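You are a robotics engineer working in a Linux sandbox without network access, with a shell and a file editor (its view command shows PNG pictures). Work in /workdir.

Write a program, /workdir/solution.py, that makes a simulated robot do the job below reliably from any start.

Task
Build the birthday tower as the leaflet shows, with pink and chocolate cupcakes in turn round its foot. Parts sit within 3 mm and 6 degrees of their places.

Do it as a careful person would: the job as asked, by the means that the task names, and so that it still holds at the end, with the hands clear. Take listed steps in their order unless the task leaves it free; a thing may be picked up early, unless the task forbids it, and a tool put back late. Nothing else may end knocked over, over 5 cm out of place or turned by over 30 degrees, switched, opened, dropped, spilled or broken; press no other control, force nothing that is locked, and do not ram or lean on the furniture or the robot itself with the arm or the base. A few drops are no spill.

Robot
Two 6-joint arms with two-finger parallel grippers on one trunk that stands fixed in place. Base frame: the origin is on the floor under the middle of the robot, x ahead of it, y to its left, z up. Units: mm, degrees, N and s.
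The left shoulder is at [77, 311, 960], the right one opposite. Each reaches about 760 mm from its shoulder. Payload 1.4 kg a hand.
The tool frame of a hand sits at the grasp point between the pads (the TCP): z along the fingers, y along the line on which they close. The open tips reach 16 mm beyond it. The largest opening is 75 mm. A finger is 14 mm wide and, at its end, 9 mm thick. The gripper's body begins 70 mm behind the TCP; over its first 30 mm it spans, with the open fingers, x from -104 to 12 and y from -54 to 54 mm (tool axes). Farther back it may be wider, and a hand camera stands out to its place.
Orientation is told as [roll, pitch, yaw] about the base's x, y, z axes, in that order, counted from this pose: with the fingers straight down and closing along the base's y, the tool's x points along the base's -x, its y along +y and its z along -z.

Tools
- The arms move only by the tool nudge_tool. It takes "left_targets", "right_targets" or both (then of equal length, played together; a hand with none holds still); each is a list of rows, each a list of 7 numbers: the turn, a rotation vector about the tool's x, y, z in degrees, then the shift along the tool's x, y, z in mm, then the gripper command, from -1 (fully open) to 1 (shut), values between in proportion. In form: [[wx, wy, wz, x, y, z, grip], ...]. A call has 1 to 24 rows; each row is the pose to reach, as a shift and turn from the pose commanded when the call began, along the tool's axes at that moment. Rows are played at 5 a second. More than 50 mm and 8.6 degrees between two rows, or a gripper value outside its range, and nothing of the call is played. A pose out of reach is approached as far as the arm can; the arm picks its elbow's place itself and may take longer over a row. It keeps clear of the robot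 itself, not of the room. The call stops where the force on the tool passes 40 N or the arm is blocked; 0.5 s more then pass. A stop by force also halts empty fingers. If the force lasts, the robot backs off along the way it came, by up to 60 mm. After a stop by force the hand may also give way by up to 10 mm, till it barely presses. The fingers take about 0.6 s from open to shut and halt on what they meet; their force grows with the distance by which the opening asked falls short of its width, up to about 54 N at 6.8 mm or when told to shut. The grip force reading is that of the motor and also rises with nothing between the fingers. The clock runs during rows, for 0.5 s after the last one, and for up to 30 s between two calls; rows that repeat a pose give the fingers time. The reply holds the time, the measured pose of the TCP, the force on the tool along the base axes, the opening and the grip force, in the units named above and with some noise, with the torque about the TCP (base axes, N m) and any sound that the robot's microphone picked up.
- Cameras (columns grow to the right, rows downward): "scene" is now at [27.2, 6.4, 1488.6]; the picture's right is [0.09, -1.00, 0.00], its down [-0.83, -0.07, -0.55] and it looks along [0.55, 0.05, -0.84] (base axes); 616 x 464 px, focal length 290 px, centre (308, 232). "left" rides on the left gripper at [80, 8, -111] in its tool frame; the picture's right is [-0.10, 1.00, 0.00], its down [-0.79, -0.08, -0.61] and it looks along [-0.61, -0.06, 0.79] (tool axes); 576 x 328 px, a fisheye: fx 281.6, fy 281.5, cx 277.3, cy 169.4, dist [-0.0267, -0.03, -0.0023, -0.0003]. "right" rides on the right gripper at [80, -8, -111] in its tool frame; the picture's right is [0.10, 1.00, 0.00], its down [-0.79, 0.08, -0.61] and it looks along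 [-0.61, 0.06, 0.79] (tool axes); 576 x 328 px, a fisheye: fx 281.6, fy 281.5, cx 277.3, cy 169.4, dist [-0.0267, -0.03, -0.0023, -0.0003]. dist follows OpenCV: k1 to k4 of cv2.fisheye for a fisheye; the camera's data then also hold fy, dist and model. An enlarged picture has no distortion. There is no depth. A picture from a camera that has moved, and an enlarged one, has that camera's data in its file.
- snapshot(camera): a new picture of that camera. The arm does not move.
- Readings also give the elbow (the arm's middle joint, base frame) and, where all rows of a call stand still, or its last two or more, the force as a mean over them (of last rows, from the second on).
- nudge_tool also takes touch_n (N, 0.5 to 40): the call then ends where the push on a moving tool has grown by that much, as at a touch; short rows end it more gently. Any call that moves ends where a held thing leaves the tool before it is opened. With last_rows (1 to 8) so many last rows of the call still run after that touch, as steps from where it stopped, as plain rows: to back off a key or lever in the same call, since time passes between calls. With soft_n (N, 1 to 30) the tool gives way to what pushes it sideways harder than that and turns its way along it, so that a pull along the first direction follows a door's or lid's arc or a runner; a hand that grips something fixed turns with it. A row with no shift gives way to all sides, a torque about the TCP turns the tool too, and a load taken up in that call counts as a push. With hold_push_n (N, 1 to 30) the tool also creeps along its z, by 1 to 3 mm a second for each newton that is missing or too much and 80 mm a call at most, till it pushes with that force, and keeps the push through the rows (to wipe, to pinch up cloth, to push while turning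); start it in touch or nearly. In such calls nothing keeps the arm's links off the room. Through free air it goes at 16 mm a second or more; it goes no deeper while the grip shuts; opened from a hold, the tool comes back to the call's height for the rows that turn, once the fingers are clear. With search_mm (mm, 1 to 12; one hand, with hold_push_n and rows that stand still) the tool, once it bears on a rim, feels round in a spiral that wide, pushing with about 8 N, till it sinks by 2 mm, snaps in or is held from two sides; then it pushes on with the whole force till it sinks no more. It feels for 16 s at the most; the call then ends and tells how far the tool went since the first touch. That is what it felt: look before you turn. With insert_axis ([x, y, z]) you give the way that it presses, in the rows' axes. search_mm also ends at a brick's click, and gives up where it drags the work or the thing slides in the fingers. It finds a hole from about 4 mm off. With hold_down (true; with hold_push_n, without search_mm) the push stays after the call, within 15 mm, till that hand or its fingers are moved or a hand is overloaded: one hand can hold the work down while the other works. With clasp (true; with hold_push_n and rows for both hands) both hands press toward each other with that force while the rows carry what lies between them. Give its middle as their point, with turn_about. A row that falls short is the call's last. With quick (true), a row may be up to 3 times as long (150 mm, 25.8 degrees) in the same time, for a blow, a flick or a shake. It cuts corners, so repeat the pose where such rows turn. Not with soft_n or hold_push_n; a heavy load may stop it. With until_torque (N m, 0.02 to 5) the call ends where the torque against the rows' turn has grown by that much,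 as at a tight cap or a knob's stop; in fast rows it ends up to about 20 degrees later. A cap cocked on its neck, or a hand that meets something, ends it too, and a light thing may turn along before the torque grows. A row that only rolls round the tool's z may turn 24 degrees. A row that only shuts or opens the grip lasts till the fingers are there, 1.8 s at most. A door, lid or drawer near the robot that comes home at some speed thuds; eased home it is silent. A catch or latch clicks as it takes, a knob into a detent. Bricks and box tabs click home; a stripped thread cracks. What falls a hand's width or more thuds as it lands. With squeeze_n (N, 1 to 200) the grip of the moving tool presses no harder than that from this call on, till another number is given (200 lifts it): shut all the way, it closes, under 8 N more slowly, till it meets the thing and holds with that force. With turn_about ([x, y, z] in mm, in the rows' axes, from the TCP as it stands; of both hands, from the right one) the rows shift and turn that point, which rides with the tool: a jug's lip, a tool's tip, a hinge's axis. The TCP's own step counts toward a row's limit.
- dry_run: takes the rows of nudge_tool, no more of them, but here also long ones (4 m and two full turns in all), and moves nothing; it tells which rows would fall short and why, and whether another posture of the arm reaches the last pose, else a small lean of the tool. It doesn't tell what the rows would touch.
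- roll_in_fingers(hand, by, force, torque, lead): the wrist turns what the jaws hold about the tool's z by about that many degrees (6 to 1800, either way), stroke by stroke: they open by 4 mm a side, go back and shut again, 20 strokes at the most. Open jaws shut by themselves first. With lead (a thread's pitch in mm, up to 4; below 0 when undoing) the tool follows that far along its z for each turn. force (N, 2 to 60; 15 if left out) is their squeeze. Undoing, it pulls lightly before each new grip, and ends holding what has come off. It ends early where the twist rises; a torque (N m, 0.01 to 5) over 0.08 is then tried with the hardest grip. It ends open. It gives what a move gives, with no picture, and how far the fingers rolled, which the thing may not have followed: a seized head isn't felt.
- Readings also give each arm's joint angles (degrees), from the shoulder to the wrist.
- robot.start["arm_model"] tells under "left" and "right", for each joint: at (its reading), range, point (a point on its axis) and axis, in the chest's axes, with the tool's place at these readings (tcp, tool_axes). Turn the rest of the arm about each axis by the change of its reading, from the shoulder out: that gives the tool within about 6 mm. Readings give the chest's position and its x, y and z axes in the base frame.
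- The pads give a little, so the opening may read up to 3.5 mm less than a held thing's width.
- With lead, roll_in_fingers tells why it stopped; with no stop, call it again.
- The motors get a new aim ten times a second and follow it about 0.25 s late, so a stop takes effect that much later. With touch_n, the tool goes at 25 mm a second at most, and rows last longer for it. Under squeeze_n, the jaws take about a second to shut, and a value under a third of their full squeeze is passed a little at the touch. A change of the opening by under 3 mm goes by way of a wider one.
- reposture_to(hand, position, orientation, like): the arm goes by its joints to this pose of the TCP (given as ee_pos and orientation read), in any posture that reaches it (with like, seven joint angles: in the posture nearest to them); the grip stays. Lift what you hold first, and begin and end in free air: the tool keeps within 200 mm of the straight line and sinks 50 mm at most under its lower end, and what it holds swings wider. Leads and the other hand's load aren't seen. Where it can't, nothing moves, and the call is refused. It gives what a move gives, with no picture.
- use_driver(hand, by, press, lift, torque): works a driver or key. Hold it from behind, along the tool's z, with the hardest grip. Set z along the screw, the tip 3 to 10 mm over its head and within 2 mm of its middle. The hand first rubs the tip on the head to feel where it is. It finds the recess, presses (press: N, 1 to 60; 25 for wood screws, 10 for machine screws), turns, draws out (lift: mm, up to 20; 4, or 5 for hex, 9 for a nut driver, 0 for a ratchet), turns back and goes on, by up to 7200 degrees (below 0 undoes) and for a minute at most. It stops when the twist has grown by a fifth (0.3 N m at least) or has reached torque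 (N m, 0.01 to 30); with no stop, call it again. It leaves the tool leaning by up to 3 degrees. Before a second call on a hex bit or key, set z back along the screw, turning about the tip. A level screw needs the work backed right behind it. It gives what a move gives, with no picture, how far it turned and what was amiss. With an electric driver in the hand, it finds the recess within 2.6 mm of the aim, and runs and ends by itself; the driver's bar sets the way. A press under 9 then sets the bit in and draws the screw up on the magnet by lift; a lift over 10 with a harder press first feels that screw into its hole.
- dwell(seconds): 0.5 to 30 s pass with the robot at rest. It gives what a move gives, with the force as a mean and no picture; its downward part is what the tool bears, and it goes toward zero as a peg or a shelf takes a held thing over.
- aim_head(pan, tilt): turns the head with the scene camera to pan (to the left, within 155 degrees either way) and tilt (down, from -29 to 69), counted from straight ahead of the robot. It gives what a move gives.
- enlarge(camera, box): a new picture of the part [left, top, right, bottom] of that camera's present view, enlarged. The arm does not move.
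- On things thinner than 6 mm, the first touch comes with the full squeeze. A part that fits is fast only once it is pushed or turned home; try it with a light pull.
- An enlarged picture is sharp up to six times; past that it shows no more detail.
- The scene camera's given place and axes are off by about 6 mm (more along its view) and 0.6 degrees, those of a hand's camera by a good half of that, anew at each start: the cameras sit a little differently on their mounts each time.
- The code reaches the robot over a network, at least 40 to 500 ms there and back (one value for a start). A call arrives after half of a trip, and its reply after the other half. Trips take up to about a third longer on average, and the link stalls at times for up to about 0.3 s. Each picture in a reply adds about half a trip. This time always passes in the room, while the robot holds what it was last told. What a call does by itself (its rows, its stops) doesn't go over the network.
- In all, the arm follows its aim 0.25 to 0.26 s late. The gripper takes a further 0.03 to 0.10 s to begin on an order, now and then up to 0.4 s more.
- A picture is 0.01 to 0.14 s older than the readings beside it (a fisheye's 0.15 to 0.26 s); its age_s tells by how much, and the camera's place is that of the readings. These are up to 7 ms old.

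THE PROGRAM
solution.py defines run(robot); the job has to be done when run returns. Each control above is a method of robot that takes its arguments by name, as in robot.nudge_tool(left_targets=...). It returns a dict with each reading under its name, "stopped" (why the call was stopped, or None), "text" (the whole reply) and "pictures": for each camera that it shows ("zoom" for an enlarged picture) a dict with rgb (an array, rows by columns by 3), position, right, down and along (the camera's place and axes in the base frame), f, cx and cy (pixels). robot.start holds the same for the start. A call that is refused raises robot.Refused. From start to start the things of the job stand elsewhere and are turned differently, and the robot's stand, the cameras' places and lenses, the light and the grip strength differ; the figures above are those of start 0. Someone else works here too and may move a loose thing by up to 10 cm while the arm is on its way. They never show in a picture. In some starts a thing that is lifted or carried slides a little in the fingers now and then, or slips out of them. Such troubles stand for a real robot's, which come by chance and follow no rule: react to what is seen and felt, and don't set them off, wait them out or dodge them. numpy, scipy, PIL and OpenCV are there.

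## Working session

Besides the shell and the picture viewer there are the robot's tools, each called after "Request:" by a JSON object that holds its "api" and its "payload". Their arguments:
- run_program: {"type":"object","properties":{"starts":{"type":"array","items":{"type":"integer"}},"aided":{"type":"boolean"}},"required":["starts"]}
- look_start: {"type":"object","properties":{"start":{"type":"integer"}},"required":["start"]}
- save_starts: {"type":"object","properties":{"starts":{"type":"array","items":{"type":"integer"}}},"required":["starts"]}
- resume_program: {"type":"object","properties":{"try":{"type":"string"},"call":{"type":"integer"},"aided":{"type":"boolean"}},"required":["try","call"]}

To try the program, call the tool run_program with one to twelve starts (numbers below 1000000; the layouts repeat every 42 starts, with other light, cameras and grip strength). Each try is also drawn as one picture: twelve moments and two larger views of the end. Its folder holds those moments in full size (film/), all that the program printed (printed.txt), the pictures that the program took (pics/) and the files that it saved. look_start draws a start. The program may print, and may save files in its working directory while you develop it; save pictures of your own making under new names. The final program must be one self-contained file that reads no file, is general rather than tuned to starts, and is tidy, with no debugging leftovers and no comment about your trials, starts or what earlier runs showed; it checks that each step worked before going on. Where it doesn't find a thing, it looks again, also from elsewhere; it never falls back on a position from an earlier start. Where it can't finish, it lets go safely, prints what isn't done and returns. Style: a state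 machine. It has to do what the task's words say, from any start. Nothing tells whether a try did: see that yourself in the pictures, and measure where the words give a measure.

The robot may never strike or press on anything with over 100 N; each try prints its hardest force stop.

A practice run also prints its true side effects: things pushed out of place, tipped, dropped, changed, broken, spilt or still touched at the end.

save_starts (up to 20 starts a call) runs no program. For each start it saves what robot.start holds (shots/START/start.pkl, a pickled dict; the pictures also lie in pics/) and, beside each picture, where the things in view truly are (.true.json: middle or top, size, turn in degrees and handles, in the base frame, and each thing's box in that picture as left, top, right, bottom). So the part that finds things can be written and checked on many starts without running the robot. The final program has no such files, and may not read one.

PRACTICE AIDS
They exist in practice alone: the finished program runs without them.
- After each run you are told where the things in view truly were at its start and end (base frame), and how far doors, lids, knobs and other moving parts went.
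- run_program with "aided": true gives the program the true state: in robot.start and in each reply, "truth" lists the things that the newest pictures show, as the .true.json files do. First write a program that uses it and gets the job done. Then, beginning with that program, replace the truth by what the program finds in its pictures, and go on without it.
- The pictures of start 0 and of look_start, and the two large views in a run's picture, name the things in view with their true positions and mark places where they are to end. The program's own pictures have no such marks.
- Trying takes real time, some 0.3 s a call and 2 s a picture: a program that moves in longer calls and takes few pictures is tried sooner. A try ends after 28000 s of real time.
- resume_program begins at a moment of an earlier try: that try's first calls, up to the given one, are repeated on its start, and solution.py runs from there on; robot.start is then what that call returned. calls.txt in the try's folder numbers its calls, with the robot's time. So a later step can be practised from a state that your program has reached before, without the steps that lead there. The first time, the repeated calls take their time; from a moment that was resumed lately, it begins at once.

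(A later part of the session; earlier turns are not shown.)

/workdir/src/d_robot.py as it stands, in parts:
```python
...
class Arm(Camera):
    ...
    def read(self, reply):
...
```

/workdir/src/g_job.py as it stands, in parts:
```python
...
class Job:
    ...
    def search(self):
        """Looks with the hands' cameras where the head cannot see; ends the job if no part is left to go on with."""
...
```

```bash
cd /workdir; cp old/073/solution_tidy.py solution.py; for s in 37 33; do echo == $s; awk '/TOPPLE/{f=1} f' runs/075_start$s/notes.txt | grep -v "survey \(pillar\|cake\|candle\|stand\)\|seated\|settle\|lagging\|stand left\|STATE choose\|placed\|ring \|held \|in hand\|seat \[\|grip (\|STATE release\|STATE inspect\|STATE insert\| insert \[\|STATE carry\| carry " | cut -c1-230; done
```

```text
== 37
139 293 TOPPLE 24.74 [536.48 328.22 822.2 ] [ 0.79  0.53 -0.3 ]
145 305 SETBACK emulated slip
145 305 STATE recover
147 308 STATE survey
155 313 fallen (0.93, 0.93, [635.0, 351.0, 745.0], 0) (0.75, 0.75, [532.0, 325.0, 764.0], 80) (0.73, 0.73, [630.0, 342.0, 779.0], 131) (0.51, 0.51, [448.0, 307.0, 784.0], 132)
155 313 survey pink cupcake 2 (0.93, [635.0, 351.0, 744.0])
155 313 survey chocolate cupcake 4 (1.0, [621.0, 246.0, 744.0]) (1.0, [463.0, 312.0, 744.0]) (0.98, [396.0, 294.0, 744.0]) (0.98, [545.0, 240.0, 744.0])
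155 313 STATE study
157 342 study (0.53, [512.0, 310.0, 764.0], 109, -138)
157 342 plan pink cupcake [635.21 351.36 744.  ] 3 6.89 30.0
157 342 STATE fetch
160 350 part 0.77 [-2.24 -1.3   1.33  0.01 -0.03 -0.1 ]
167 363 cradle [42.3 42.3 42.3 42.3] 1.02
167 363 gap 42.3 [ 0.48  0.3  -0.92 -0.   -0.26 -0.08]
182 389 STATE turn
182 389 turn [ 69.3 -69.3   0. ] -33.7 [442.15   2.95 762.  ] (0, 10) 6.7
191 408 lag [4.24 3.   0.   0.   0.   2.98]
194 412 plan pink cupcake [529.39 325.92 772.54] 0 -2.0 -55.0
194 412 STATE fetch
198 423 part 0.61 [18.95 16.13 -0.48 -0.94  0.74 -8.7 ]
198 423 plan pink cupcake [548.34 342.04 772.06] 0 1.16 -55.0
198 423 STATE fetch
202 429 part 0.8 [20.72 11.45 -1.18 -0.18  0.42 15.06]
202 429 plan pink cupcake [569.06 353.49 770.88] 0 3.23 -55.0
202 429 STATE fetch
205 434 part 0.84 [-16.22  -0.15  -0.71  -2.87   2.43  -4.15]
211 445 cradle [43.6 43.6 43.6 43.6] 0.05
216 453 cradle [42.1 42.1 42.1 42.1] 0.6
216 453 gap 42.1 [-3.17 -0.09 -1.18 -0.02  0.35  0.08]
217 455 STATE put_back
217 455 put back [394.53 234.02 773.35] 3.18
225 474 STATE survey
234 484 fallen (0.8, 0.8, [542.0, 336.0, 760.0], 75)
234 484 survey pink cupcake 1
234 484 survey chocolate cupcake 4 (1.0, [545.0, 240.0, 744.0]) (1.0, [621.0, 246.0, 744.0]) (1.0, [475.0, 317.0, 744.0]) (0.95, [396.0, 294.0, 744.0])
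234 484 STATE study
236 503 study (0.63, [471.0, 320.0, 767.0], 134, -65)
236 503 plan pink cupcake [463.42 336.2  784.16] 0 -14.05 65.0
236 503 SETBACK no grip on a pink cupcake has room
236 503 STATE recover
238 510 STATE survey
246 516 fallen (0.82, 0.82, [542.0, 336.0, 760.0], 75)
246 516 survey pink cupcake 1
246 516 survey chocolate cupcake 4 (1.0, [621.0, 246.0, 744.0]) (1.0, [475.0, 317.0, 744.0]) (0.98, [396.0, 294.0, 744.0]) (0.97, [545.0, 240.0, 744.0])
246 516 STATE study
248 540 study (0.65, [474.0, 311.0, 764.0], 109, -73)
248 540 plan pink cupcake [467.38 334.22 772.22] 0 -3.39 75.0
248 540 SETBACK no grip on a pink cupcake has room
248 540 STATE recover
250 545 STATE survey
258 551 fallen (0.82, 0.82, [543.0, 336.0, 760.0], 75)
258 551 survey pink cupcake 1
258 551 survey chocolate cupcake 4 (1.0, [621.0, 246.0, 744.0]) (1.0, [475.0, 317.0, 744.0]) (0.98, [545.0, 240.0, 744.0]) (0.95, [396.0, 294.0, 744.0])
258 551 STATE study
260 574 study
260 574 SETBACK the pink cupcake is not where it was
260 574 STATE recover
262 580 STATE survey
270 586 fallen (0.8, 0.8, [542.0, 336.0, 760.0], 75) (0.63, 0.63, [460.0, 312.0, 783.0], 131)
270 586 survey pink cupcake 1
270 586 survey chocolate cupcake 4 (1.0, [621.0, 246.0, 744.0]) (1.0, [475.0, 317.0, 744.0]) (0.98, [396.0, 294.0, 744.0]) (0.98, [545.0, 240.0, 744.0])
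270 586 WATCHDOG
270 586 real 900.05 cpu 189.78
== 33
44 106 TOPPLE 24.6 [380.3  318.97 817.7 ] [-0.39 -0.04 -0.92]
48 114 SETBACK emulated slip
48 114 STATE recover
50 118 STATE survey
58 122 fallen (0.89, 0.89, [613.0, 338.0, 745.0], 0) (0.83, 0.83, [467.0, 246.0, 744.0], 0) (0.83, 0.83, [537.0, 331.0, 744.0], 0) (0.87, 0.87, [449.0, 237.0, 776.0], 114) (0.85, 0.85, [521.0, 320.0, 772.0], 106) (0.73, 0.73, [600
58 122 survey pink cupcake 4 (0.89, [614.0, 338.0, 744.0]) (0.84, [467.0, 247.0, 744.0]) (0.83, [537.0, 331.0, 744.0])
58 122 survey chocolate cupcake 4 (1.0, [544.0, 254.0, 744.0]) (0.97, [391.0, 241.0, 744.0]) (0.97, [620.0, 260.0, 744.0]) (0.88, [461.0, 325.0, 744.0])
58 122 STATE study
60 156 study (0.93, [411.0, 334.0, 767.0], 76, 38) (0.57, [449.0, 330.0, 767.0], 134, -65)
60 156 plan pink cupcake [467.39 246.65 744.  ] 2 6.89 25.0
60 156 STATE fetch
63 168 part 0.79 [-1.7   0.82  0.55  0.04 -0.06 -0.02]
69 180 cradle [42.9 42.9 42.9 42.9] 1.0
69 180 gap 42.9 [-4.2  -0.75 -1.5   0.01  0.81 -0.34]
87 210 plan pink cupcake [537.22 331.31 744.  ] 1 6.89 25.0
87 210 STATE fetch
90 222 part 0.83 [-0.05  0.78  0.83  0.06 -0.04  0.13]
97 235 cradle [43.5 43.5 43.5 43.5] 0.73
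97 235 gap 43.5 [ 1.85 -0.33 -0.48 -0.15 -0.39  0.4 ]
98 238 weak 43.4 0.0
99 239 weak 43.4 0.1
100 241 weak 43.4 0.1
101 243 weak 43.4 0.1
102 244 weak 43.4 0.0
103 246 weak 43.4 0.1
104 248 STATE recover
105 250 weak 43.4 0.1
106 251 weak 43.4 0.0
107 253 weak 43.4 0.1
108 255 weak 43.4 0.0
109 256 weak 43.4 0.1
110 258 weak 43.4 0.1
113 263 STATE survey
121 268 fallen (0.87, 0.87, [614.0, 337.0, 745.0], 0) (0.83, 0.83, [536.0, 328.0, 745.0], 0) (0.88, 0.88, [520.0, 317.0, 772.0], 106) (0.74, 0.74, [600.0, 336.0, 784.0], 133) (0.61, 0.61, [389.0, 327.0, 773.0], 108) (0.58, 0.58, [
121 268 survey pink cupcake 3 (0.87, [614.0, 338.0, 744.0]) (0.84, [537.0, 329.0, 744.0])
121 268 survey chocolate cupcake 4 (0.98, [544.0, 253.0, 744.0]) (0.97, [392.0, 240.0, 744.0]) (0.97, [620.0, 260.0, 744.0]) (0.86, [461.0, 325.0, 744.0])
121 268 STATE study
123 297 study (0.91, [412.0, 333.0, 767.0], 76, 38) (0.63, [453.0, 322.0, 764.0], 110, -68)
123 297 plan pink cupcake [536.84 328.67 744.  ] 1 6.89 25.0
123 297 STATE fetch
127 310 part 0.83 [-0.93  4.06  0.91  0.06 -0.01 -0.04]
127 310 SETBACK another cupcake has been put beside it
127 310 STATE recover
129 314 STATE survey
137 319 fallen (0.89, 0.89, [614.0, 337.0, 745.0], 0) (0.8, 0.8, [537.0, 328.0, 744.0], 0) (0.91, 0.91, [520.0, 317.0, 772.0], 106) (0.73, 0.73, [600.0, 336.0, 784.0], 133) (0.65, 0.65, [389.0, 327.0, 773.0], 107) (0.56, 0.56, [46
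137 319 survey pink cupcake 3 (0.89, [614.0, 337.0, 744.0]) (0.83, [537.0, 328.0, 744.0])
137 319 survey chocolate cupcake 4 (0.98, [544.0, 253.0, 744.0]) (0.98, [392.0, 240.0, 744.0]) (0.97, [620.0, 260.0, 744.0]) (0.86, [461.0, 325.0, 744.0])
137 319 STATE study
139 347 study (0.93, [411.0, 333.0, 767.0], 78, 33)
139 347 plan pink cupcake [537.03 328.4  744.  ] 1 6.89 25.0
139 347 STATE fetch
142 357 part 0.83 [-1.07  0.11  0.78  0.04  0.02 -0.05]
150 372 cradle [42.8 42.8 42.8 42.8] 1.2
150 372 gap 42.8 [-0.38  0.04 -0.8  -0.27 -0.44  0.39]
163 394 STATE turn
163 394 turn [-69.3  69.3   0. ] -56.05 [439.36  -2.39 762.  ] (0, 10) 6.7
172 414 lag [3.56 0.29 0.   0.   0.   2.52]
174 416 STATE turn
174 416 turn [-69.3 -69.3   0. ] -92.98 [439.36  -2.39 762.  ] (0, 10) 6.7
184 440 lag [6.47 3.15 0.   0.   0.   3.11]
186 442 plan pink cupcake [613.96 337.49 744.  ] 3 6.89 25.0
186 442 STATE fetch
190 454 part 0.84 [-0.65  1.31  0.51 -0.04  0.02  0.06]
197 468 cradle [42.6 42.6 42.6 42.6] 0.72
197 468 gap 42.6 [ 0.06  0.25 -0.46  0.38  0.06  0.12]
212 494 STATE turn
212 494 turn [ 69.3 -69.3   0. ] -33.36 [439.36  -2.39 762.  ] (0, 10) 6.7
221 512 lag [2.54 3.82 0.   0.   0.   3.16]
223 514 plan pink cupcake [389.86 319.81 762.09] 0 -1.03 70.0
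223 514 STATE fetch
226 521 part 0.78 [ -5.73   6.74   0.68  -0.39   0.91 -20.95]
226 521 plan pink cupcake [384.13 326.56 762.77] 0 1.34 75.0
226 521 STATE fetch
230 528 part 0.76 [-0.59 -0.28  1.1  -0.04  0.75  1.06]
253 567 cradle [39.9 44.1 43.1 43.1 43.1 43.1] 0.9
253 567 gap 43.1 [ 0.15 -0.09  2.28  0.91 -1.06  0.34]
255 571 STATE put_back
255 571 put back [390.98 322.37 773.07] 8.0
264 588 STATE survey
273 595 fallen (0.66, 0.66, [396.0, 323.0, 783.0], 130)
273 595 survey pink cupcake 1
273 595 survey chocolate cupcake 4 (0.98, [543.0, 254.0, 744.0]) (0.98, [619.0, 260.0, 744.0]) (0.97, [391.0, 242.0, 744.0]) (0.81, [463.0, 340.0, 744.0])
273 595 WATCHDOG
273 595 real 914.79 cpu 173.34
```

```bash
cd /workdir; awk '/TOPPLE/{exit} 1' runs/075_start37/notes.txt | tail -n +28 | grep -v "survey \(pillar\|cake\|candle\|stand\)\|seated\|STATE choose" | cut -c1-200; cat tmp/s6.py
```

```text
36 88   settle 2 [-1.49  0.55 -0.48] [-0.67  0.07 -0.3 ] [ 0.14 -0.26 -0.08]
37 90 TEXT stopped in row 2 (left hand): the held thing left the tool; the commanded pose is now the measured one
37 90 STOPPED stopped in row 2 (left hand): the held thing left the tool; the commanded pose is now the measured one
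37 90 trouble stopped in row 2 (left hand): the held thing left the tool; the commanded pose is now the measured one [-2.87  0.49 -0.65 -0.05  0.61  0.29] 2 41.0 2.7
42 98 cradle [34.8 43.1 43.1 43.1 43.1] 0.35
47 106 cradle [42.4 42.4 42.4 42.4] 0.7
47 106 gap 42.4 [-0.54  0.22 -0.27  0.22 -0.29 -0.26]
48 109 STATE carry
48 109 carry 7.54 0.01
49 114 STATE insert
50 114 held 0.94 [-0.12  0.32  0.36  0.09 -0.32 -0.07] 42.4 0.5
50 114 in hand [ 0.25  0.22 -0.13 -0.3  -0.14  0.03]
50 114 stand left 0.95 [-0.41 -0.39  1.6  -0.18 -0.11  0.1 ]
50 114 seat [ 0.27 -0.71 16.25] 0.57
53 119   settle 2 [-0.12 -0.85  0.  ] [ 0.18 -0.49 -0.01] [-0.07 -0.14 -0.55]
54 120 insert [-0.21  0.7  -1.23] [ 0.04  0.07 -0.03]
55 120 grip (0.8837209302325582, 0.5094678210018628) (0.7727272727272727, 0.03348414181232329)
55 120 STATE release
58 125 STATE inspect
59 125 placed 0.76
59 125 stand left 0.94 [ 0.17 -0.56  1.   -0.16 -0.12 -0.02]
61 130 stand left 0.91 [ 0.44  0.   -0.34 -0.24 -0.02  0.11]
61 130 ring 0.6 [-1.96  0.76  0.95 -2.37  0.74 -4.75] 2.48
61 130 plan pink cupcake [468.37 234.36 744.  ] 1 6.89 25.0
61 130 STATE fetch
64 140 part 0.7 [-0.95  0.14  0.32 -0.   -0.04  0.83]
64 140 SETBACK another cupcake has been put beside it
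64 140 STATE recover
66 143 STATE survey
74 149 survey pink cupcake 3 (0.93, [635.0, 351.0, 744.0]) (0.83, [469.0, 234.0, 744.0]) (0.8, [539.0, 318.0, 744.0])
74 149 survey chocolate cupcake 4 (1.0, [621.0, 246.0, 744.0]) (1.0, [463.0, 313.0, 744.0]) (0.98, [545.0, 241.0, 744.0]) (0.98, [396.0, 294.0, 744.0])
74 149 plan pink cupcake [468.62 233.98 744.  ] 1 6.89 25.0
74 149 STATE fetch
77 175 part 0.64 [-1.22 -0.43  0.74  0.01 -0.   -0.04]
78 177   settle 0 [ 0.37 -0.71  0.44] [ 0.37 -0.71  0.44] [-0.37  0.08  0.14]
79 180 TEXT stopped in row 2 (left hand): the held thing left the tool; the commanded pose is now the measured one
79 180 STOPPED stopped in row 2 (left hand): the held thing left the tool; the commanded pose is now the measured one
79 180 trouble stopped in row 2 (left hand): the held thing left the tool; the commanded pose is now the measured one [ 1.63 -2.21 -2.15  0.11 -0.05 -0.01] 2 42.8 0.0
83 186 cradle [43. 43. 43. 43.] 0.32
88 195 cradle [41.8 41.8 41.8 41.8] 0.3
88 195 gap 41.8 [-2.02 -0.15 -0.04 -0.22  0.32 -0.11]
89 197 lagging [-0.    0.61 -0.49 -0.54 -0.    0.  ]
90 199 STATE carry
90 199 carry 7.25 0.02
91 203 lagging [-0.05  0.11 -0.69 -0.33 -0.07 -0.19]
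92 204 STATE insert
93 204 held 0.86 [-0.02 -0.09  0.72 -0.21  0.33  0.12] 41.8 0.4
93 204 in hand [-0.1  -0.02 -0.41  0.37  0.18 -0.02]
93 204 stand left 0.93 [-0.2  -0.15  0.19  0.05 -0.17 -0.09]
93 204 seat [-3.1   1.61 14.11] 0.66
95 208   settle 1 [ 1.06  0.17 -0.53] [-0.28  0.19 -0.78] [-0.06  0.15  0.49]
96 210 insert [-0.55  0.26 -0.45] [0.   0.03 0.01]
97 210 grip (0.813953488372093, -0.2316161342680516) (0.8095238095238095, -0.28832010805251684)
97 210 STATE release
100 214 STATE inspect
101 214 placed 0.65
101 214 stand left 0.96 [ 0.35  0.02  0.16 -0.03 -0.19 -0.01]
103 219 stand left 0.87 [-0.15 -0.46 -0.82 -0.11  0.03 -0.1 ]
103 219 ring 0.63 [-1.44  0.95  1.15  0.85 -0.95  3.7 ] 1.27
103 219 STATE turn
103 219 turn [-69.3  69.3   0. ] -54.75 [442.15   2.95 762.  ] (0, 10) 6.7
106 225 stand left 0.98 [-0.03 -0.18 -0.26 -0.06  0.02 -0.03]
108 230   settle 1 [ 0.83 -0.09 -7.42] [ 0.95 -0.85 -0.01] [-0.22 -0.26  0.46]
109 231 ring gap 48.9
112 237 lag [4.54 0.5  0.   0.   0.   2.62]
114 239 stand left 0.92 [1.1  1.87 0.52 0.1  0.11 0.4 ]
114 239 STATE turn
114 239 turn [-69.3 -69.3   0. ] -91.46 [442.15   2.95 762.  ] (0, 10) 6.7
117 248 stand left 0.94 [-0.61 -0.73 -0.57 -0.08  0.08 -0.13]
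120 254   settle 2 [ 0.24  0.55 -7.58] [-1.02  1.14 -0.88] [0.05 0.15 0.36]
121 256 ring gap 48.8
125 264 lag [5.37 1.87 0.   0.   0.   3.  ]
127 266 stand left 0.92 [2.26 1.53 0.22 0.08 0.1  0.91]
127 266 plan pink cupcake [539.25 317.93 744.  ] 3 6.89 25.0
127 266 STATE fetch
129 276 lagging [ 0.07  0.31 -0.68 -0.41 -0.1  -0.03]
131 278 part 0.8 [-0.04  0.04 -0.99  0.02  0.   -0.06]
133 281   settle 1 [-1.27  0.6  -2.04] [-0.91 -0.4  -0.16] [-0.32 -0.16 -0.16]
134 284 TEXT stopped in row 2 (left hand): the held thing left the tool; the commanded pose is now the measured one
134 284 STOPPED stopped in row 2 (left hand): the held thing left the tool; the commanded pose is now the measured one
134 284 trouble stopped in row 2 (left hand): the held thing left the tool; the commanded pose is now the measured one [-0.62  1.75 -4.47  0.16  0.4   0.2 ] 2 40.4 1.9
138 290 cradle [43.3 43.3 43.3 43.3] 0.95
138 290 gap 43.3 [-0.4  -0.38  0.66 -0.32 -0.28 -0.18]
139 293 STATE carry
import sys;sys.path.insert(0,'/workdir')
from devlib import *
run=sys.argv[1];V=views(run);ims=[]
for c in map(int,sys.argv[2:]):
    d=V[c];im=cv2.imdecode(d['lens']['rgb'],1);im=(255*(im/255.)**0.7).astype('u1')
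    if d['cam']!='scene':im=im[::-1,::-1]
    h,w=im.shape[:2];s=min(h,w);im=cv2.resize(im[(h-s)//2:(h+s)//2,(w-s)//2:(w+s)//2],(480,480),interpolation=cv2.INTER_CUBIC)
    cv2.putText(im,str(c),(5,20),0,0.7,(255,255,0),2);ims.append(im)
n=4;ims+=[ims[0]*0]*(-len(ims)%n)
cv2.imwrite('/workdir/tmp/o.png',np.vstack([np.hstack(ims[i:i+n]) for i in range(0,len(ims),n)])[...,::-1])
```

```bash
cd /workdir; echo 075; for d in runs/075_*; do echo -n "$d: "; grep " cradle \| trouble " $d/notes.txt | sed 's/.*cradle//; s/.*trouble stopped in row \([0-9]*\).*\] \([0-9]*\) \([0-9.]*\) \([0-9.]*\)$/ STOP(row \1 of \2, gap \3 f \4)/' | tr '\n' ';'; echo; done; python3 - <<'E'
import glob,re,numpy as np
for pat in ('069','071','075'):
    n=0;low=[];stops=0;F=[];second=0
    for f in glob.glob(f'/workdir/runs/{pat}_*/notes.txt'):
        t=open(f).read().split('\n')
        for i,l in enumerate(t):
            m=re.search(r'cradle \[(.*)\] (.*)',l)
            if m:
                g=np.array(m.group(1).split(),float);n+=1;F.append(float(m.group(2)))
                if g.min()<g[-1]-1:low.append((f.split('/')[3],g.min()))
                if 'trouble' in t[i-1]:stops+=1
                if 'cradle' in t[i-1]:second+=1
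    print(pat,n,'closings; stops',stops,'second',second,'mean force %.2f'%np.mean(F),'dips',low)
E
grep "TRY\|TEXT" runs/072_start97/notes.txt | cut -c1-170 | head -40
```

```text
075
runs/075_start30:  STOP(row 2 of 2, gap 45.9 f 0.0); [42.6 42.6 42.6 42.6] 1.15; STOP(row 2 of 2, gap 42.8 f 0.9); [42.8 42.8 42.8 42.8] 0.6; [43.4 43.4 43.4 43.4] 0.72; [43.3 43.3 43.3 43.3] 0.62; [56.9 42.1 42.1 42.1 42.1] 0.82; STOP(row 1 of 8, gap 42.1 f 1.2);
runs/075_start31:  [43.4 43.4 43.4 43.4] 0.55; [42.8 42.8 42.8 42.8] 0.58; [38.  42.9 42.9 42.9 42.9] 0.75; STOP(row 2 of 2, gap 43.0 f 1.6); [43. 43. 43. 43.] 1.0; STOP(row 2 of 2, gap 42.8 f 0.8); [42.8 42.8 42.8 42.8] 0.55;
runs/075_start33:  STOP(row 2 of 2, gap 42.6 f 1.3); [42.6 42.6 42.6 42.6] 1.15; STOP(row 2 of 2, gap 42.9 f 1.0); [42.9 42.9 42.9 42.9] 1.0; [43.5 43.5 43.5 43.5] 0.73; STOP(row 8 of 8, gap 43.4 f 0.0); STOP(row 2 of 2, gap 42.8 f 1.6); [42.8 42.8 42.8 42.8] 1.2; STOP(row 2 of 2, gap 42.6 f 1.5); [42.6 42.6 42.6 42.6] 0.72; [39.9 44.1 43.1 43.1 43.1 43.1] 0.9;
runs/075_start34:  STOP(row 2 of 2, gap 42.0 f 3.3); [42.9 42.9 42.9 42.9] 1.1; [43.6 43.6 43.6 43.6] 0.82; STOP(row 2 of 2, gap 42.9 f 0.7); [42.9 42.9 42.9 42.9] 1.35; [43.3 43.3 43.3 43.3] 0.9; STOP(row 2 of 2, gap 43.4 f 0.0); [42.6 42.6 42.6 42.6] 1.0;
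runs/075_start36:  STOP(row 2 of 2, gap 42.5 f 1.0); [42.5 42.5 42.5 42.5] 1.32; STOP(row 2 of 2, gap 42.6 f 0.6); [42.6 42.6 42.6 42.6] 0.92; [43.4 43.4 43.4 43.4] 0.65; STOP(row 2 of 2, gap 42.8 f 0.5); [42.8 42.8 42.8 42.8] 0.7; STOP(row 2 of 2, gap 42.6 f 0.7); [42.6 42.6 42.6 42.6] 0.42; [42.6 42.6 42.6 42.6] 0.98;
runs/075_start37:  STOP(row 2 of 2, gap 41.0 f 2.7); [34.8 43.1 43.1 43.1 43.1] 0.35; [42.4 42.4 42.4 42.4] 0.7; STOP(row 2 of 2, gap 42.8 f 0.0); [43. 43. 43. 43.] 0.32; [41.8 41.8 41.8 41.8] 0.3; STOP(row 2 of 2, gap 40.4 f 1.9); [43.3 43.3 43.3 43.3] 0.95; STOP(row 2 of 2, gap 42.3 f 1.2); [42.3 42.3 42.3 42.3] 1.02; [43.6 43.6 43.6 43.6] 0.05; [42.1 42.1 42.1 42.1] 0.6;
runs/075_start38:  STOP(row 2 of 2, gap 45.2 f 0.1); [42.8 42.8 42.8 42.8] 1.25; [43.2 43.2 43.2 43.2] 0.8; STOP(row 2 of 2, gap 42.6 f 1.4); [42.6 42.6 42.6 42.6] 1.1; STOP(row 2 of 2, gap 43.1 f 1.5); [43.1 43.1 43.1 43.1] 0.9; [43.2 43.2 43.2 43.2] 0.78;
runs/075_start39:  [43.2 43.2 43.2 43.2] 0.82; STOP(row 2 of 2, gap 42.6 f 0.8); [42.6 42.6 42.6 42.6] 0.77; STOP(row 2 of 2, gap 42.8 f 0.2); [42.8 42.8 42.8 42.8] 0.82; STOP(row 2 of 2, gap 40.7 f 2.2); [42.9 42.9 42.9 42.9] 1.55; STOP(row 2 of 2, gap 43.0 f 1.0); [43. 43. 43. 43.] 1.2;
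069 88 closings; stops 78 second 4 mean force 0.97 dips [('069_start94', np.float64(35.1)), ('069_start97', np.float64(41.5))]
071 101 closings; stops 79 second 12 mean force 0.84 dips [('071_start87', np.float64(41.2)), ('071_start90', np.float64(41.4)), ('071_start90', np.float64(36.6))]
075 45 closings; stops 26 second 4 mean force 0.83 dips [('075_start31', np.float64(38.0)), ('075_start37', np.float64(34.8)), ('075_start33', np.float64(39.9))]
41 88 TEXT stopped in row 2 (left hand): the held thing left the tool; the commanded pose is now the measured one
45 93 TRY B pink 0 [47.   0.1 45.4  0. ] [42.5 42.5 42.5 42.5] [0.7 1.4 1.  0.6]
48 97 TEXT stopped in row 2 (left hand): the held thing left the tool; the commanded pose is now the measured one
52 102 TRY B pink 1 [47.   0.  42.8  0.8] [42.8 42.8 42.8 42.8] [0.5 0.4 0.7 0.5]
59 110 TRY B pink 2 [46.8  0.1 41.3  1.4] [43.7 42.7 42.7 42.7] [5.2 0.5 0.8 0.5]
69 125 TEXT stopped in row 2 (left hand): the held thing left the tool; the commanded pose is now the measured one
73 130 TRY C pink 0 [40.4  2.2] [42.8 42.4 42.4 42.4] [3.5 0.6 1.  1.1]
75 133 TEXT stopped in row 2 (left hand): the held thing left the tool; the commanded pose is now the measured one
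79 138 TRY C pink 1 [43.  1.] [43. 43. 43. 43.] [1.4 1.4 1.  0.9]
81 141 TEXT stopped in row 2 (left hand): the held thing left the tool; the commanded pose is now the measured one
85 146 TRY C pink 2 [45.6  0. ] [43.6 43.1 43.1 43.1] [1.4 1.  1.  0.5]
98 164 TEXT stopped in row 2 (left hand): the held thing left the tool; the commanded pose is now the measured one
102 169 TRY D pink 0 [46.4  0.2 42.4  1.1] [42.4 42.4 42.4 42.4] [0.8 1.3 0.7 0.8]
105 173 TEXT stopped in row 2 (left hand): the held thing left the tool; the commanded pose is now the measured one
109 178 TRY D pink 1 [46.6  0.1 43.2  0.1] [43.5 43.5 43.5 43.5] [0.4 0.4 0.4 0.7]
116 186 TRY D pink 2 [46.5  0.1 40.7  5.1] [43.5 43.5 43.5 43.5] [1.1 0.5 0.8 0.7]
125 198 TEXT stopped in row 2 (left hand): the held thing left the tool; the commanded pose is now the measured one
129 203 TRY A pink 0 [46.1  0. ] [42.9 42.9 42.9 42.9] [1.1 1.3 1.  1.1]
131 205 TEXT stopped in row 2 (left hand): the held thing left the tool; the commanded pose is now the measured one
135 210 TRY A pink 1 [45.8  0.1] [43.4 43.4 43.4 43.4] [0.2 0.4 0.1 0.8]
137 213 TEXT stopped in row 2 (left hand): the held thing left the tool; the commanded pose is now the measured one
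141 218 TRY A pink 2 [45.4  0. ] [42.5 42.5 42.5 42.5] [1.2 1.4 1.8 0.5]
151 232 TEXT stopped in row 2 (left hand): the held thing left the tool; the commanded pose is now the measured one
155 237 TRY B choc 0 [46.9  0.1 45.9  0.6] [46.1 42.8 41.4 42.9] [0.1 9.7 3.1 0.3]
158 241 TEXT stopped in row 2 (left hand): the held thing left the tool; the commanded pose is now the measured one
162 246 TRY B choc 1 [47.1  0.1 46.3  0.5] [45.5 43.1 43.1 43.1] [1.6 0.6 0.3 0.2]
165 249 TEXT stopped in row 2 (left hand): the held thing left the tool; the commanded pose is now the measured one
169 254 TRY B choc 2 [47.   0.1 45.8  1.7] [43.3 43.3 43.3 43.3] [0.7 0.2 0.1 0.2]
181 271 TRY C choc 0 [41.3  5.2] [42.4 42.4 42.4 42.4] [1.4 0.7 0.9 1.8]
183 275 TEXT stopped in row 2 (left hand): the held thing left the tool; the commanded pose is now the measured one
187 280 TRY C choc 1 [43.1  0.1] [42.8 42.8 42.8 42.8] [0.2 0.8 1.1 0.5]
193 288 TRY C choc 2 [42.3  0.9] [42.3 42.3 42.3 42.3] [0.7 1.2 0.8 0.8]
202 300 TEXT stopped in row 2 (left hand): the held thing left the tool; the commanded pose is now the measured one
206 304 TRY D choc 0 [46.3  0.1 42.3  0.7] [42.3 42.3 42.3 42.3] [0.7 1.1 1.7 0.8]
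209 308 TEXT stopped in row 2 (left hand): the held thing left the tool; the commanded pose is now the measured one
213 313 TRY D choc 1 [46.5  0.  42.6  0.6] [42.6 42.6 42.6 42.6] [0.8 0.9 1.3 0.3]
216 317 TEXT stopped in row 2 (left hand): the held thing left the tool; the commanded pose is now the measured one
220 322 TRY D choc 2 [46.6  0.  42.8  0.1] [43.4 43.4 43.4 43.4] [0.7 0.7 0.4 0.2]
233 339 TRY A choc 0 [41.3  2.4] [42.9 42.9 42.9 42.9] [0.8 0.8 0.6 0.8]
235 342 TEXT stopped in row 2 (left hand): the held thing left the tool; the commanded pose is now the measured one
```

```bash
cd /workdir; python3 - <<'E'
import glob,re,numpy as np
np.set_printoptions(precision=1,suppress=True,linewidth=200)
for pat in ('063','065','069','071','075'):
    W=[]
    for f in sorted(glob.glob(f'/workdir/runs/{pat}_*/notes.txt')):
        t=open(f).read().split('\n');w=[]
        for i,l in enumerate(t):
            m=re.search(r'cradle \[(.*)\] (.*)',l)
            if m and 'cradle' not in t[i-1]:
                g=np.array(m.group(1).split(),float);w.append(g[-1]+float(m.group(2)))
        W+=w
        if w and min(w)<43.4:print('  ',f.split('/')[3],np.array(w))
    if W:print(pat,len(W),np.percentile(W,[0,2,5,10,25,50,90]))
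R={}
for f in sorted(glob.glob('/workdir/runs/072_*/notes.txt')):
    for l in open(f):
        m=re.search(r'TRY (.) (\w+) (\d) \[(.*)\] \[(.*)\] \[(.*)\]',l)
        if m:
            a,g,F=(np.array(m.group(k).split(),float) for k in (4,5,6))
            R.setdefault(m.group(1),[]).append((int(m.group(3)),min(a[::2].min(),g.min()),max(a[1::2].max(),F.max()),g[-1]+F[-2:].mean()))
for k,v in sorted(R.items()):
    v=np.array(v);print(k,len(v),'min gaps',np.sort(v[:,1])[:8],'max forces',np.sort(v[:,2])[::-1][:8],'widths',np.sort(v[:,3])[:8])
E
grep -B3 -A3 "cradle \[35.1" runs/069_start94/notes.txt | cut -c1-200; grep -B3 -A3 "cradle \[36.6" runs/071_start90/notes.txt | cut -c1-200; cat src/x_sq.py; cat src/x_poll.py
```

```text
   063_start20 [43.8 43.2 42.9 44.  43.  43.  43.5 44.1]
   063_start21 [43.8 43.9 43.5 43.6 43.4 43.9 43.9 43.1]
   063_start22 [44.  42.9 42.9 43.7 43.1 43.4 43.9 43.9]
   063_start24 [43.5 42.9 43.6 43.2 43.7 43.2 42.8 43.4]
   063_start26 [43.7 44.  43.3 43.3 43.4 43.7 43.3 43.3]
   063_start43 [43.2 43.5 43.6 42.8 43.6 42.9 43.8 43.5 43.2]
   063_start50 [43.5 44.  42.8 43.6 43.2 41.7 43.6 42.5 42.9]
   063_start51 [43.  43.4 42.6 40.4 43.3 43.5 43.1 43.4 43.4]
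063 67 [40.4 42.  42.7 42.9 43.1 43.4 43.9]
   065_start20 [43.4 43.5 43.6 43.8 42.3 43.6 43.9 43.6]
   065_start43 [44.  43.4 43.3 44.  43.2 43.4 43.6 43.3]
   065_start44 [43.4 43.8 42.9 42.6 43.7 43.4 43.1 43.  43.1]
   065_start46 [42.8 43.2 43.4 43.2 43.2 43.3 43.2 43.8]
   065_start47 [43.9 42.9 43.7 43.6 43.6 44.  43.  42.4 43.3]
   065_start48 [43.6 43.2 43.5 43.4 43.9 43.1 43.8 43.8]
   065_start49 [43.4 43.5 43.3 43.2 43.5 43.4 44.  42.9 43.6]
   065_start62 [43.2 43.6 43.9 43.6 43.2 43.8 43.5 43.7 43.7]
065 68 [42.3 42.5 42.9 43.  43.2 43.4 43.9]
   069_start100 [43.  43.6 44.3 43.2 44.3 43.6 44.6 43.5 43.3]
   069_start85 [43.8 43.4 44.1 44.  43.6 43.8 44.  43.3]
   069_start88 [43.9 43.8 43.7 44.1 43.9 44.2 43.3 43.6]
   069_start94 [43.8 43.9 43.5 43.7 43.9 43.4 44.1 43.7]
069 84 [43.  43.3 43.3 43.4 43.6 43.9 44.2]
   071_start86 [43.5 44.3 44.3 43.9 44.2 44.1 43.2 44.3 43.6 44.2]
   071_start87 [43.5 44.3 44.  43.8 43.5 43.9 43.7 44.  43.2 43.6 43.9]
   071_start89 [44.4 43.7 44.  43.8 44.1 44.1 43.7 43.3]
   071_start90 [43.8 43.4 43.2 44.4 43.9 43.9 44.  44.1]
   071_start92 [44.1 43.6 43.6 43.8 43.3 43.8 43.6 43.6]
   071_start93 [43.2 43.9 43.5 44.  43.9 43.5 44.  43.7 43.  43.4]
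   071_start95 [44.1 43.2 43.9 44.1 44.  44.  43.9 44.4]
   071_start96 [43.2 43.4 43.2 43.8 44.1 43.4 43.5 43.7 42.9 43.3]
   071_start99 [43.8 44.1 43.3 44.  44.2 43.6 44.2 44.4]
071 89 [42.9 43.1 43.2 43.3 43.5 43.8 44.2]
   075_start30 [43.8 43.4 44.1 43.9 42.9]
   075_start31 [43.9 43.4 43.6 44.  43.3]
   075_start33 [43.8 43.9 44.2 44.  43.3 44. ]
   075_start36 [43.8 43.5 44.  43.5 43. ]
   075_start37 [43.5 43.3 44.2 43.3 43.6]
   075_start39 [44.  43.4 43.6 44.4 44.2]
075 41 [42.9 43.  43.3 43.3 43.5 43.9 44.2]
A 48 min gaps [35.2 38.8 41.2 41.3 41.3 41.6 41.7 42.3] max forces [10.5  6.1  3.2  2.6  2.5  2.5  2.4  2.2] widths [41.8 42.8 43.  43.1 43.1 43.1 43.2 43.2]
B 48 min gaps [41.1 41.3 41.4 41.5 41.5 41.6 42.3 42.3] max forces [10.1  9.7  6.9  6.5  6.2  5.2  2.3  2.1] widths [42.8 42.8 42.9 43.  43.1 43.1 43.1 43.2]
C 48 min gaps [40.4 40.4 40.5 40.8 40.8 40.9 40.9 41.2] max forces [10.6  9.1  9.   5.2  5.   4.5  3.5  2.4] widths [42.9 43.  43.  43.1 43.1 43.2 43.2 43.3]
D 48 min gaps [40.1 40.7 41.4 41.4 42.  42.2 42.2 42.3] max forces [8.4 5.1 2.7 2.1 2.1 1.9 1.8 1.8] widths [42.9 43.  43.  43.  43.  43.1 43.1 43.1]
411 797 TEXT stopped in row 2 (left hand): the held thing left the tool; the commanded pose is now the measured one
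411 797 STOPPED stopped in row 2 (left hand): the held thing left the tool; the commanded pose is now the measured one
411 797 trouble stopped in row 2 (left hand): the held thing left the tool; the commanded pose is now the measured one [-0.2   0.59 -0.09  0.1   0.23  0.08] 2 46.0 0.1
416 806 cradle [35.1 42.8 42.8 42.8 42.8] 0.57
416 806 gap 42.8 [ 1.46  0.15 -0.47  0.09 -0.29  0.09]
417 808 STATE carry
417 808 carry 7.85 1.0
332 657 TEXT stopped in row 2 (left hand): the held thing left the tool; the commanded pose is now the measured one
332 657 STOPPED stopped in row 2 (left hand): the held thing left the tool; the commanded pose is now the measured one
332 657 trouble stopped in row 2 (left hand): the held thing left the tool; the commanded pose is now the measured one [-2.82 -1.15 -0.02  0.02  0.65 -0.17] 2 46.0 0.2
337 666 cradle [36.6 43.  43.  43.  43. ] 0.88
337 666 gap 43.0 [-0.54  0.05  0.33 -0.11 -0.19  0.03]
338 668 STATE carry
338 668 TOPPLE chocolate tray 24.8 [387.64 258.83 828.95]
WAYS={'46>42.7>39.4':[(46,200),(42.7,200),(39.4,200)],'43>39.5':[(43,200),(39.5,200)],'42>38.6':[(42,200),(38.6,200)],'46>39.5':[(46,200),(39.5,200)],'ramp':[(np.linspace(58,39.3,16),200)],'steps':[(np.repeat([52,46,42.7,39.4],2),200)]}
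TRIALS=120
def experiment(j):
    st=j.survey;j.arms['right'].calibrated=True;first=True
    st=j.survey();j.calibrate();j.survey()
    arm=j.use('left');L=j.layout;dents={k:0 for k in WAYS};n=0;ways=cycle(WAYS)
    for part in sorted(L.loose(PINK,CHOCOLATE),key=lambda p:p.pose.p[0]):
        kind=part.kind
        if n>=TRIALS or min(dents.values())>=2:break
        try:
            fam=holds(kind)[1];tools=[part.pose@h for h in fam]
            pick=merit(arm,[[t,backed(t),t+UP*kind.lift] for t in tools],kind.gaps,L.blocks(part))-awkwardness(arm,tools)
            hold=fam[pick.argmax()]
            arm.set_gap(kind.gaps[1]);j.travel(arm,backed(part.pose@hold))
            view=arm.look(part.pose@kind.middle,70)
            s=best_sighting(view,kind.model,sweep(view,kind.model,part.pose,22,2,(0,)),[8,8,3,0.3,0.3,10])
            note('CUP',kind.name,part.pose.p,s.share,part.pose.step_to(s.pose)[:3])
            if s.share<0.45:continue
            part.pose=Pose(s.pose.p,part.pose.R);tool=part.pose@hold
            arm.move(backed(tool,12),tool,speed=70);arm.settle(tool,tolerance=1.0)
            for rep in range(30):
                if n>=TRIALS or min(dents.values())>=2:break
                w=next(k for k in ways if dents[k]<2);n+=1;log=[];t0=CALLS[1]
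                F=lambda:j.robot.last['left_grasp_force']
                def lg():log.extend((round(arm.gap,1),round(F(),1)))
                arm.set_gap(58)
                for g,sq in WAYS[w]:
                    if np.ndim(g):arm.grip=float(1-2*g[-1]/75);arm.play_rows([[0]*6+[float(1-2*x/75)] for x in g],squeeze_n=sq)
                    else:arm.set_gap(g,sq)
                    lg()
                t=CALLS[1]-t0
                arm.read(j.robot.dwell(seconds=1));lg()
                dent=arm.gap+F()/0.9<40.3
                note('TRY',w,'%.1f'%t,*log,'DENT'*int(dent))
                if dent:dents[w]+=1;break
            arm.set_gap(kind.gaps[1]);arm.move(backed(arm.pose),speed=50)
        except Setback as e:
            note('SETBACK',e);arm.set_gap(kind.gaps[1])
            with suppress(Setback):arm.move(arm.pose+UP*30)
def at_cups(j):
    j.arms['right'].calibrated=True
    j.survey();j.calibrate();j.survey()
    arm=j.use('left');L=j.layout
    for part in sorted(L.loose(PINK,CHOCOLATE),key=lambda p:p.pose.p[0]):
        kind=part.kind
        fam=holds(kind)[1];tools=[part.pose@h for h in fam]
        pick=merit(arm,[[t,backed(t),t+UP*kind.lift] for t in tools],kind.gaps,L.blocks(part))-awkwardness(arm,tools)
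        if pick.max()<0:continue
        hold=fam[pick.argmax()]
        def goto():
            view=arm.look(part.pose@kind.middle,70)
            s=best_sighting(view,kind.model,sweep(view,kind.model,part.pose,22,2,(0,)),[8,8,3,0.3,0.3,10])
            note('CUP',kind.name,part.pose.p,s.share,part.pose.step_to(s.pose)[:3])
            if s.share<0.45:return False
            part.pose=Pose(s.pose.p,part.pose.R);tool=part.pose@hold
            arm.move(backed(tool,12),tool,speed=70);arm.settle(tool,tolerance=1.0)
            return True
        try:
            arm.set_gap(kind.gaps[1]);j.travel(arm,backed(part.pose@hold))
            if goto():yield arm,part,goto
            arm.set_gap(kind.gaps[1]);arm.move(backed(arm.pose),speed=50)
        except Setback as e:
            note('SETBACK',e);arm.set_gap(kind.gaps[1])
            with suppress(Setback):arm.move(arm.pose+UP*30)
```

```bash
cd /workdir; export OMP_NUM_THREADS=1; python3 tmp/s6.py 075_start37 77 93 101 103 157 198 205 236
```

```text
(no output)
```

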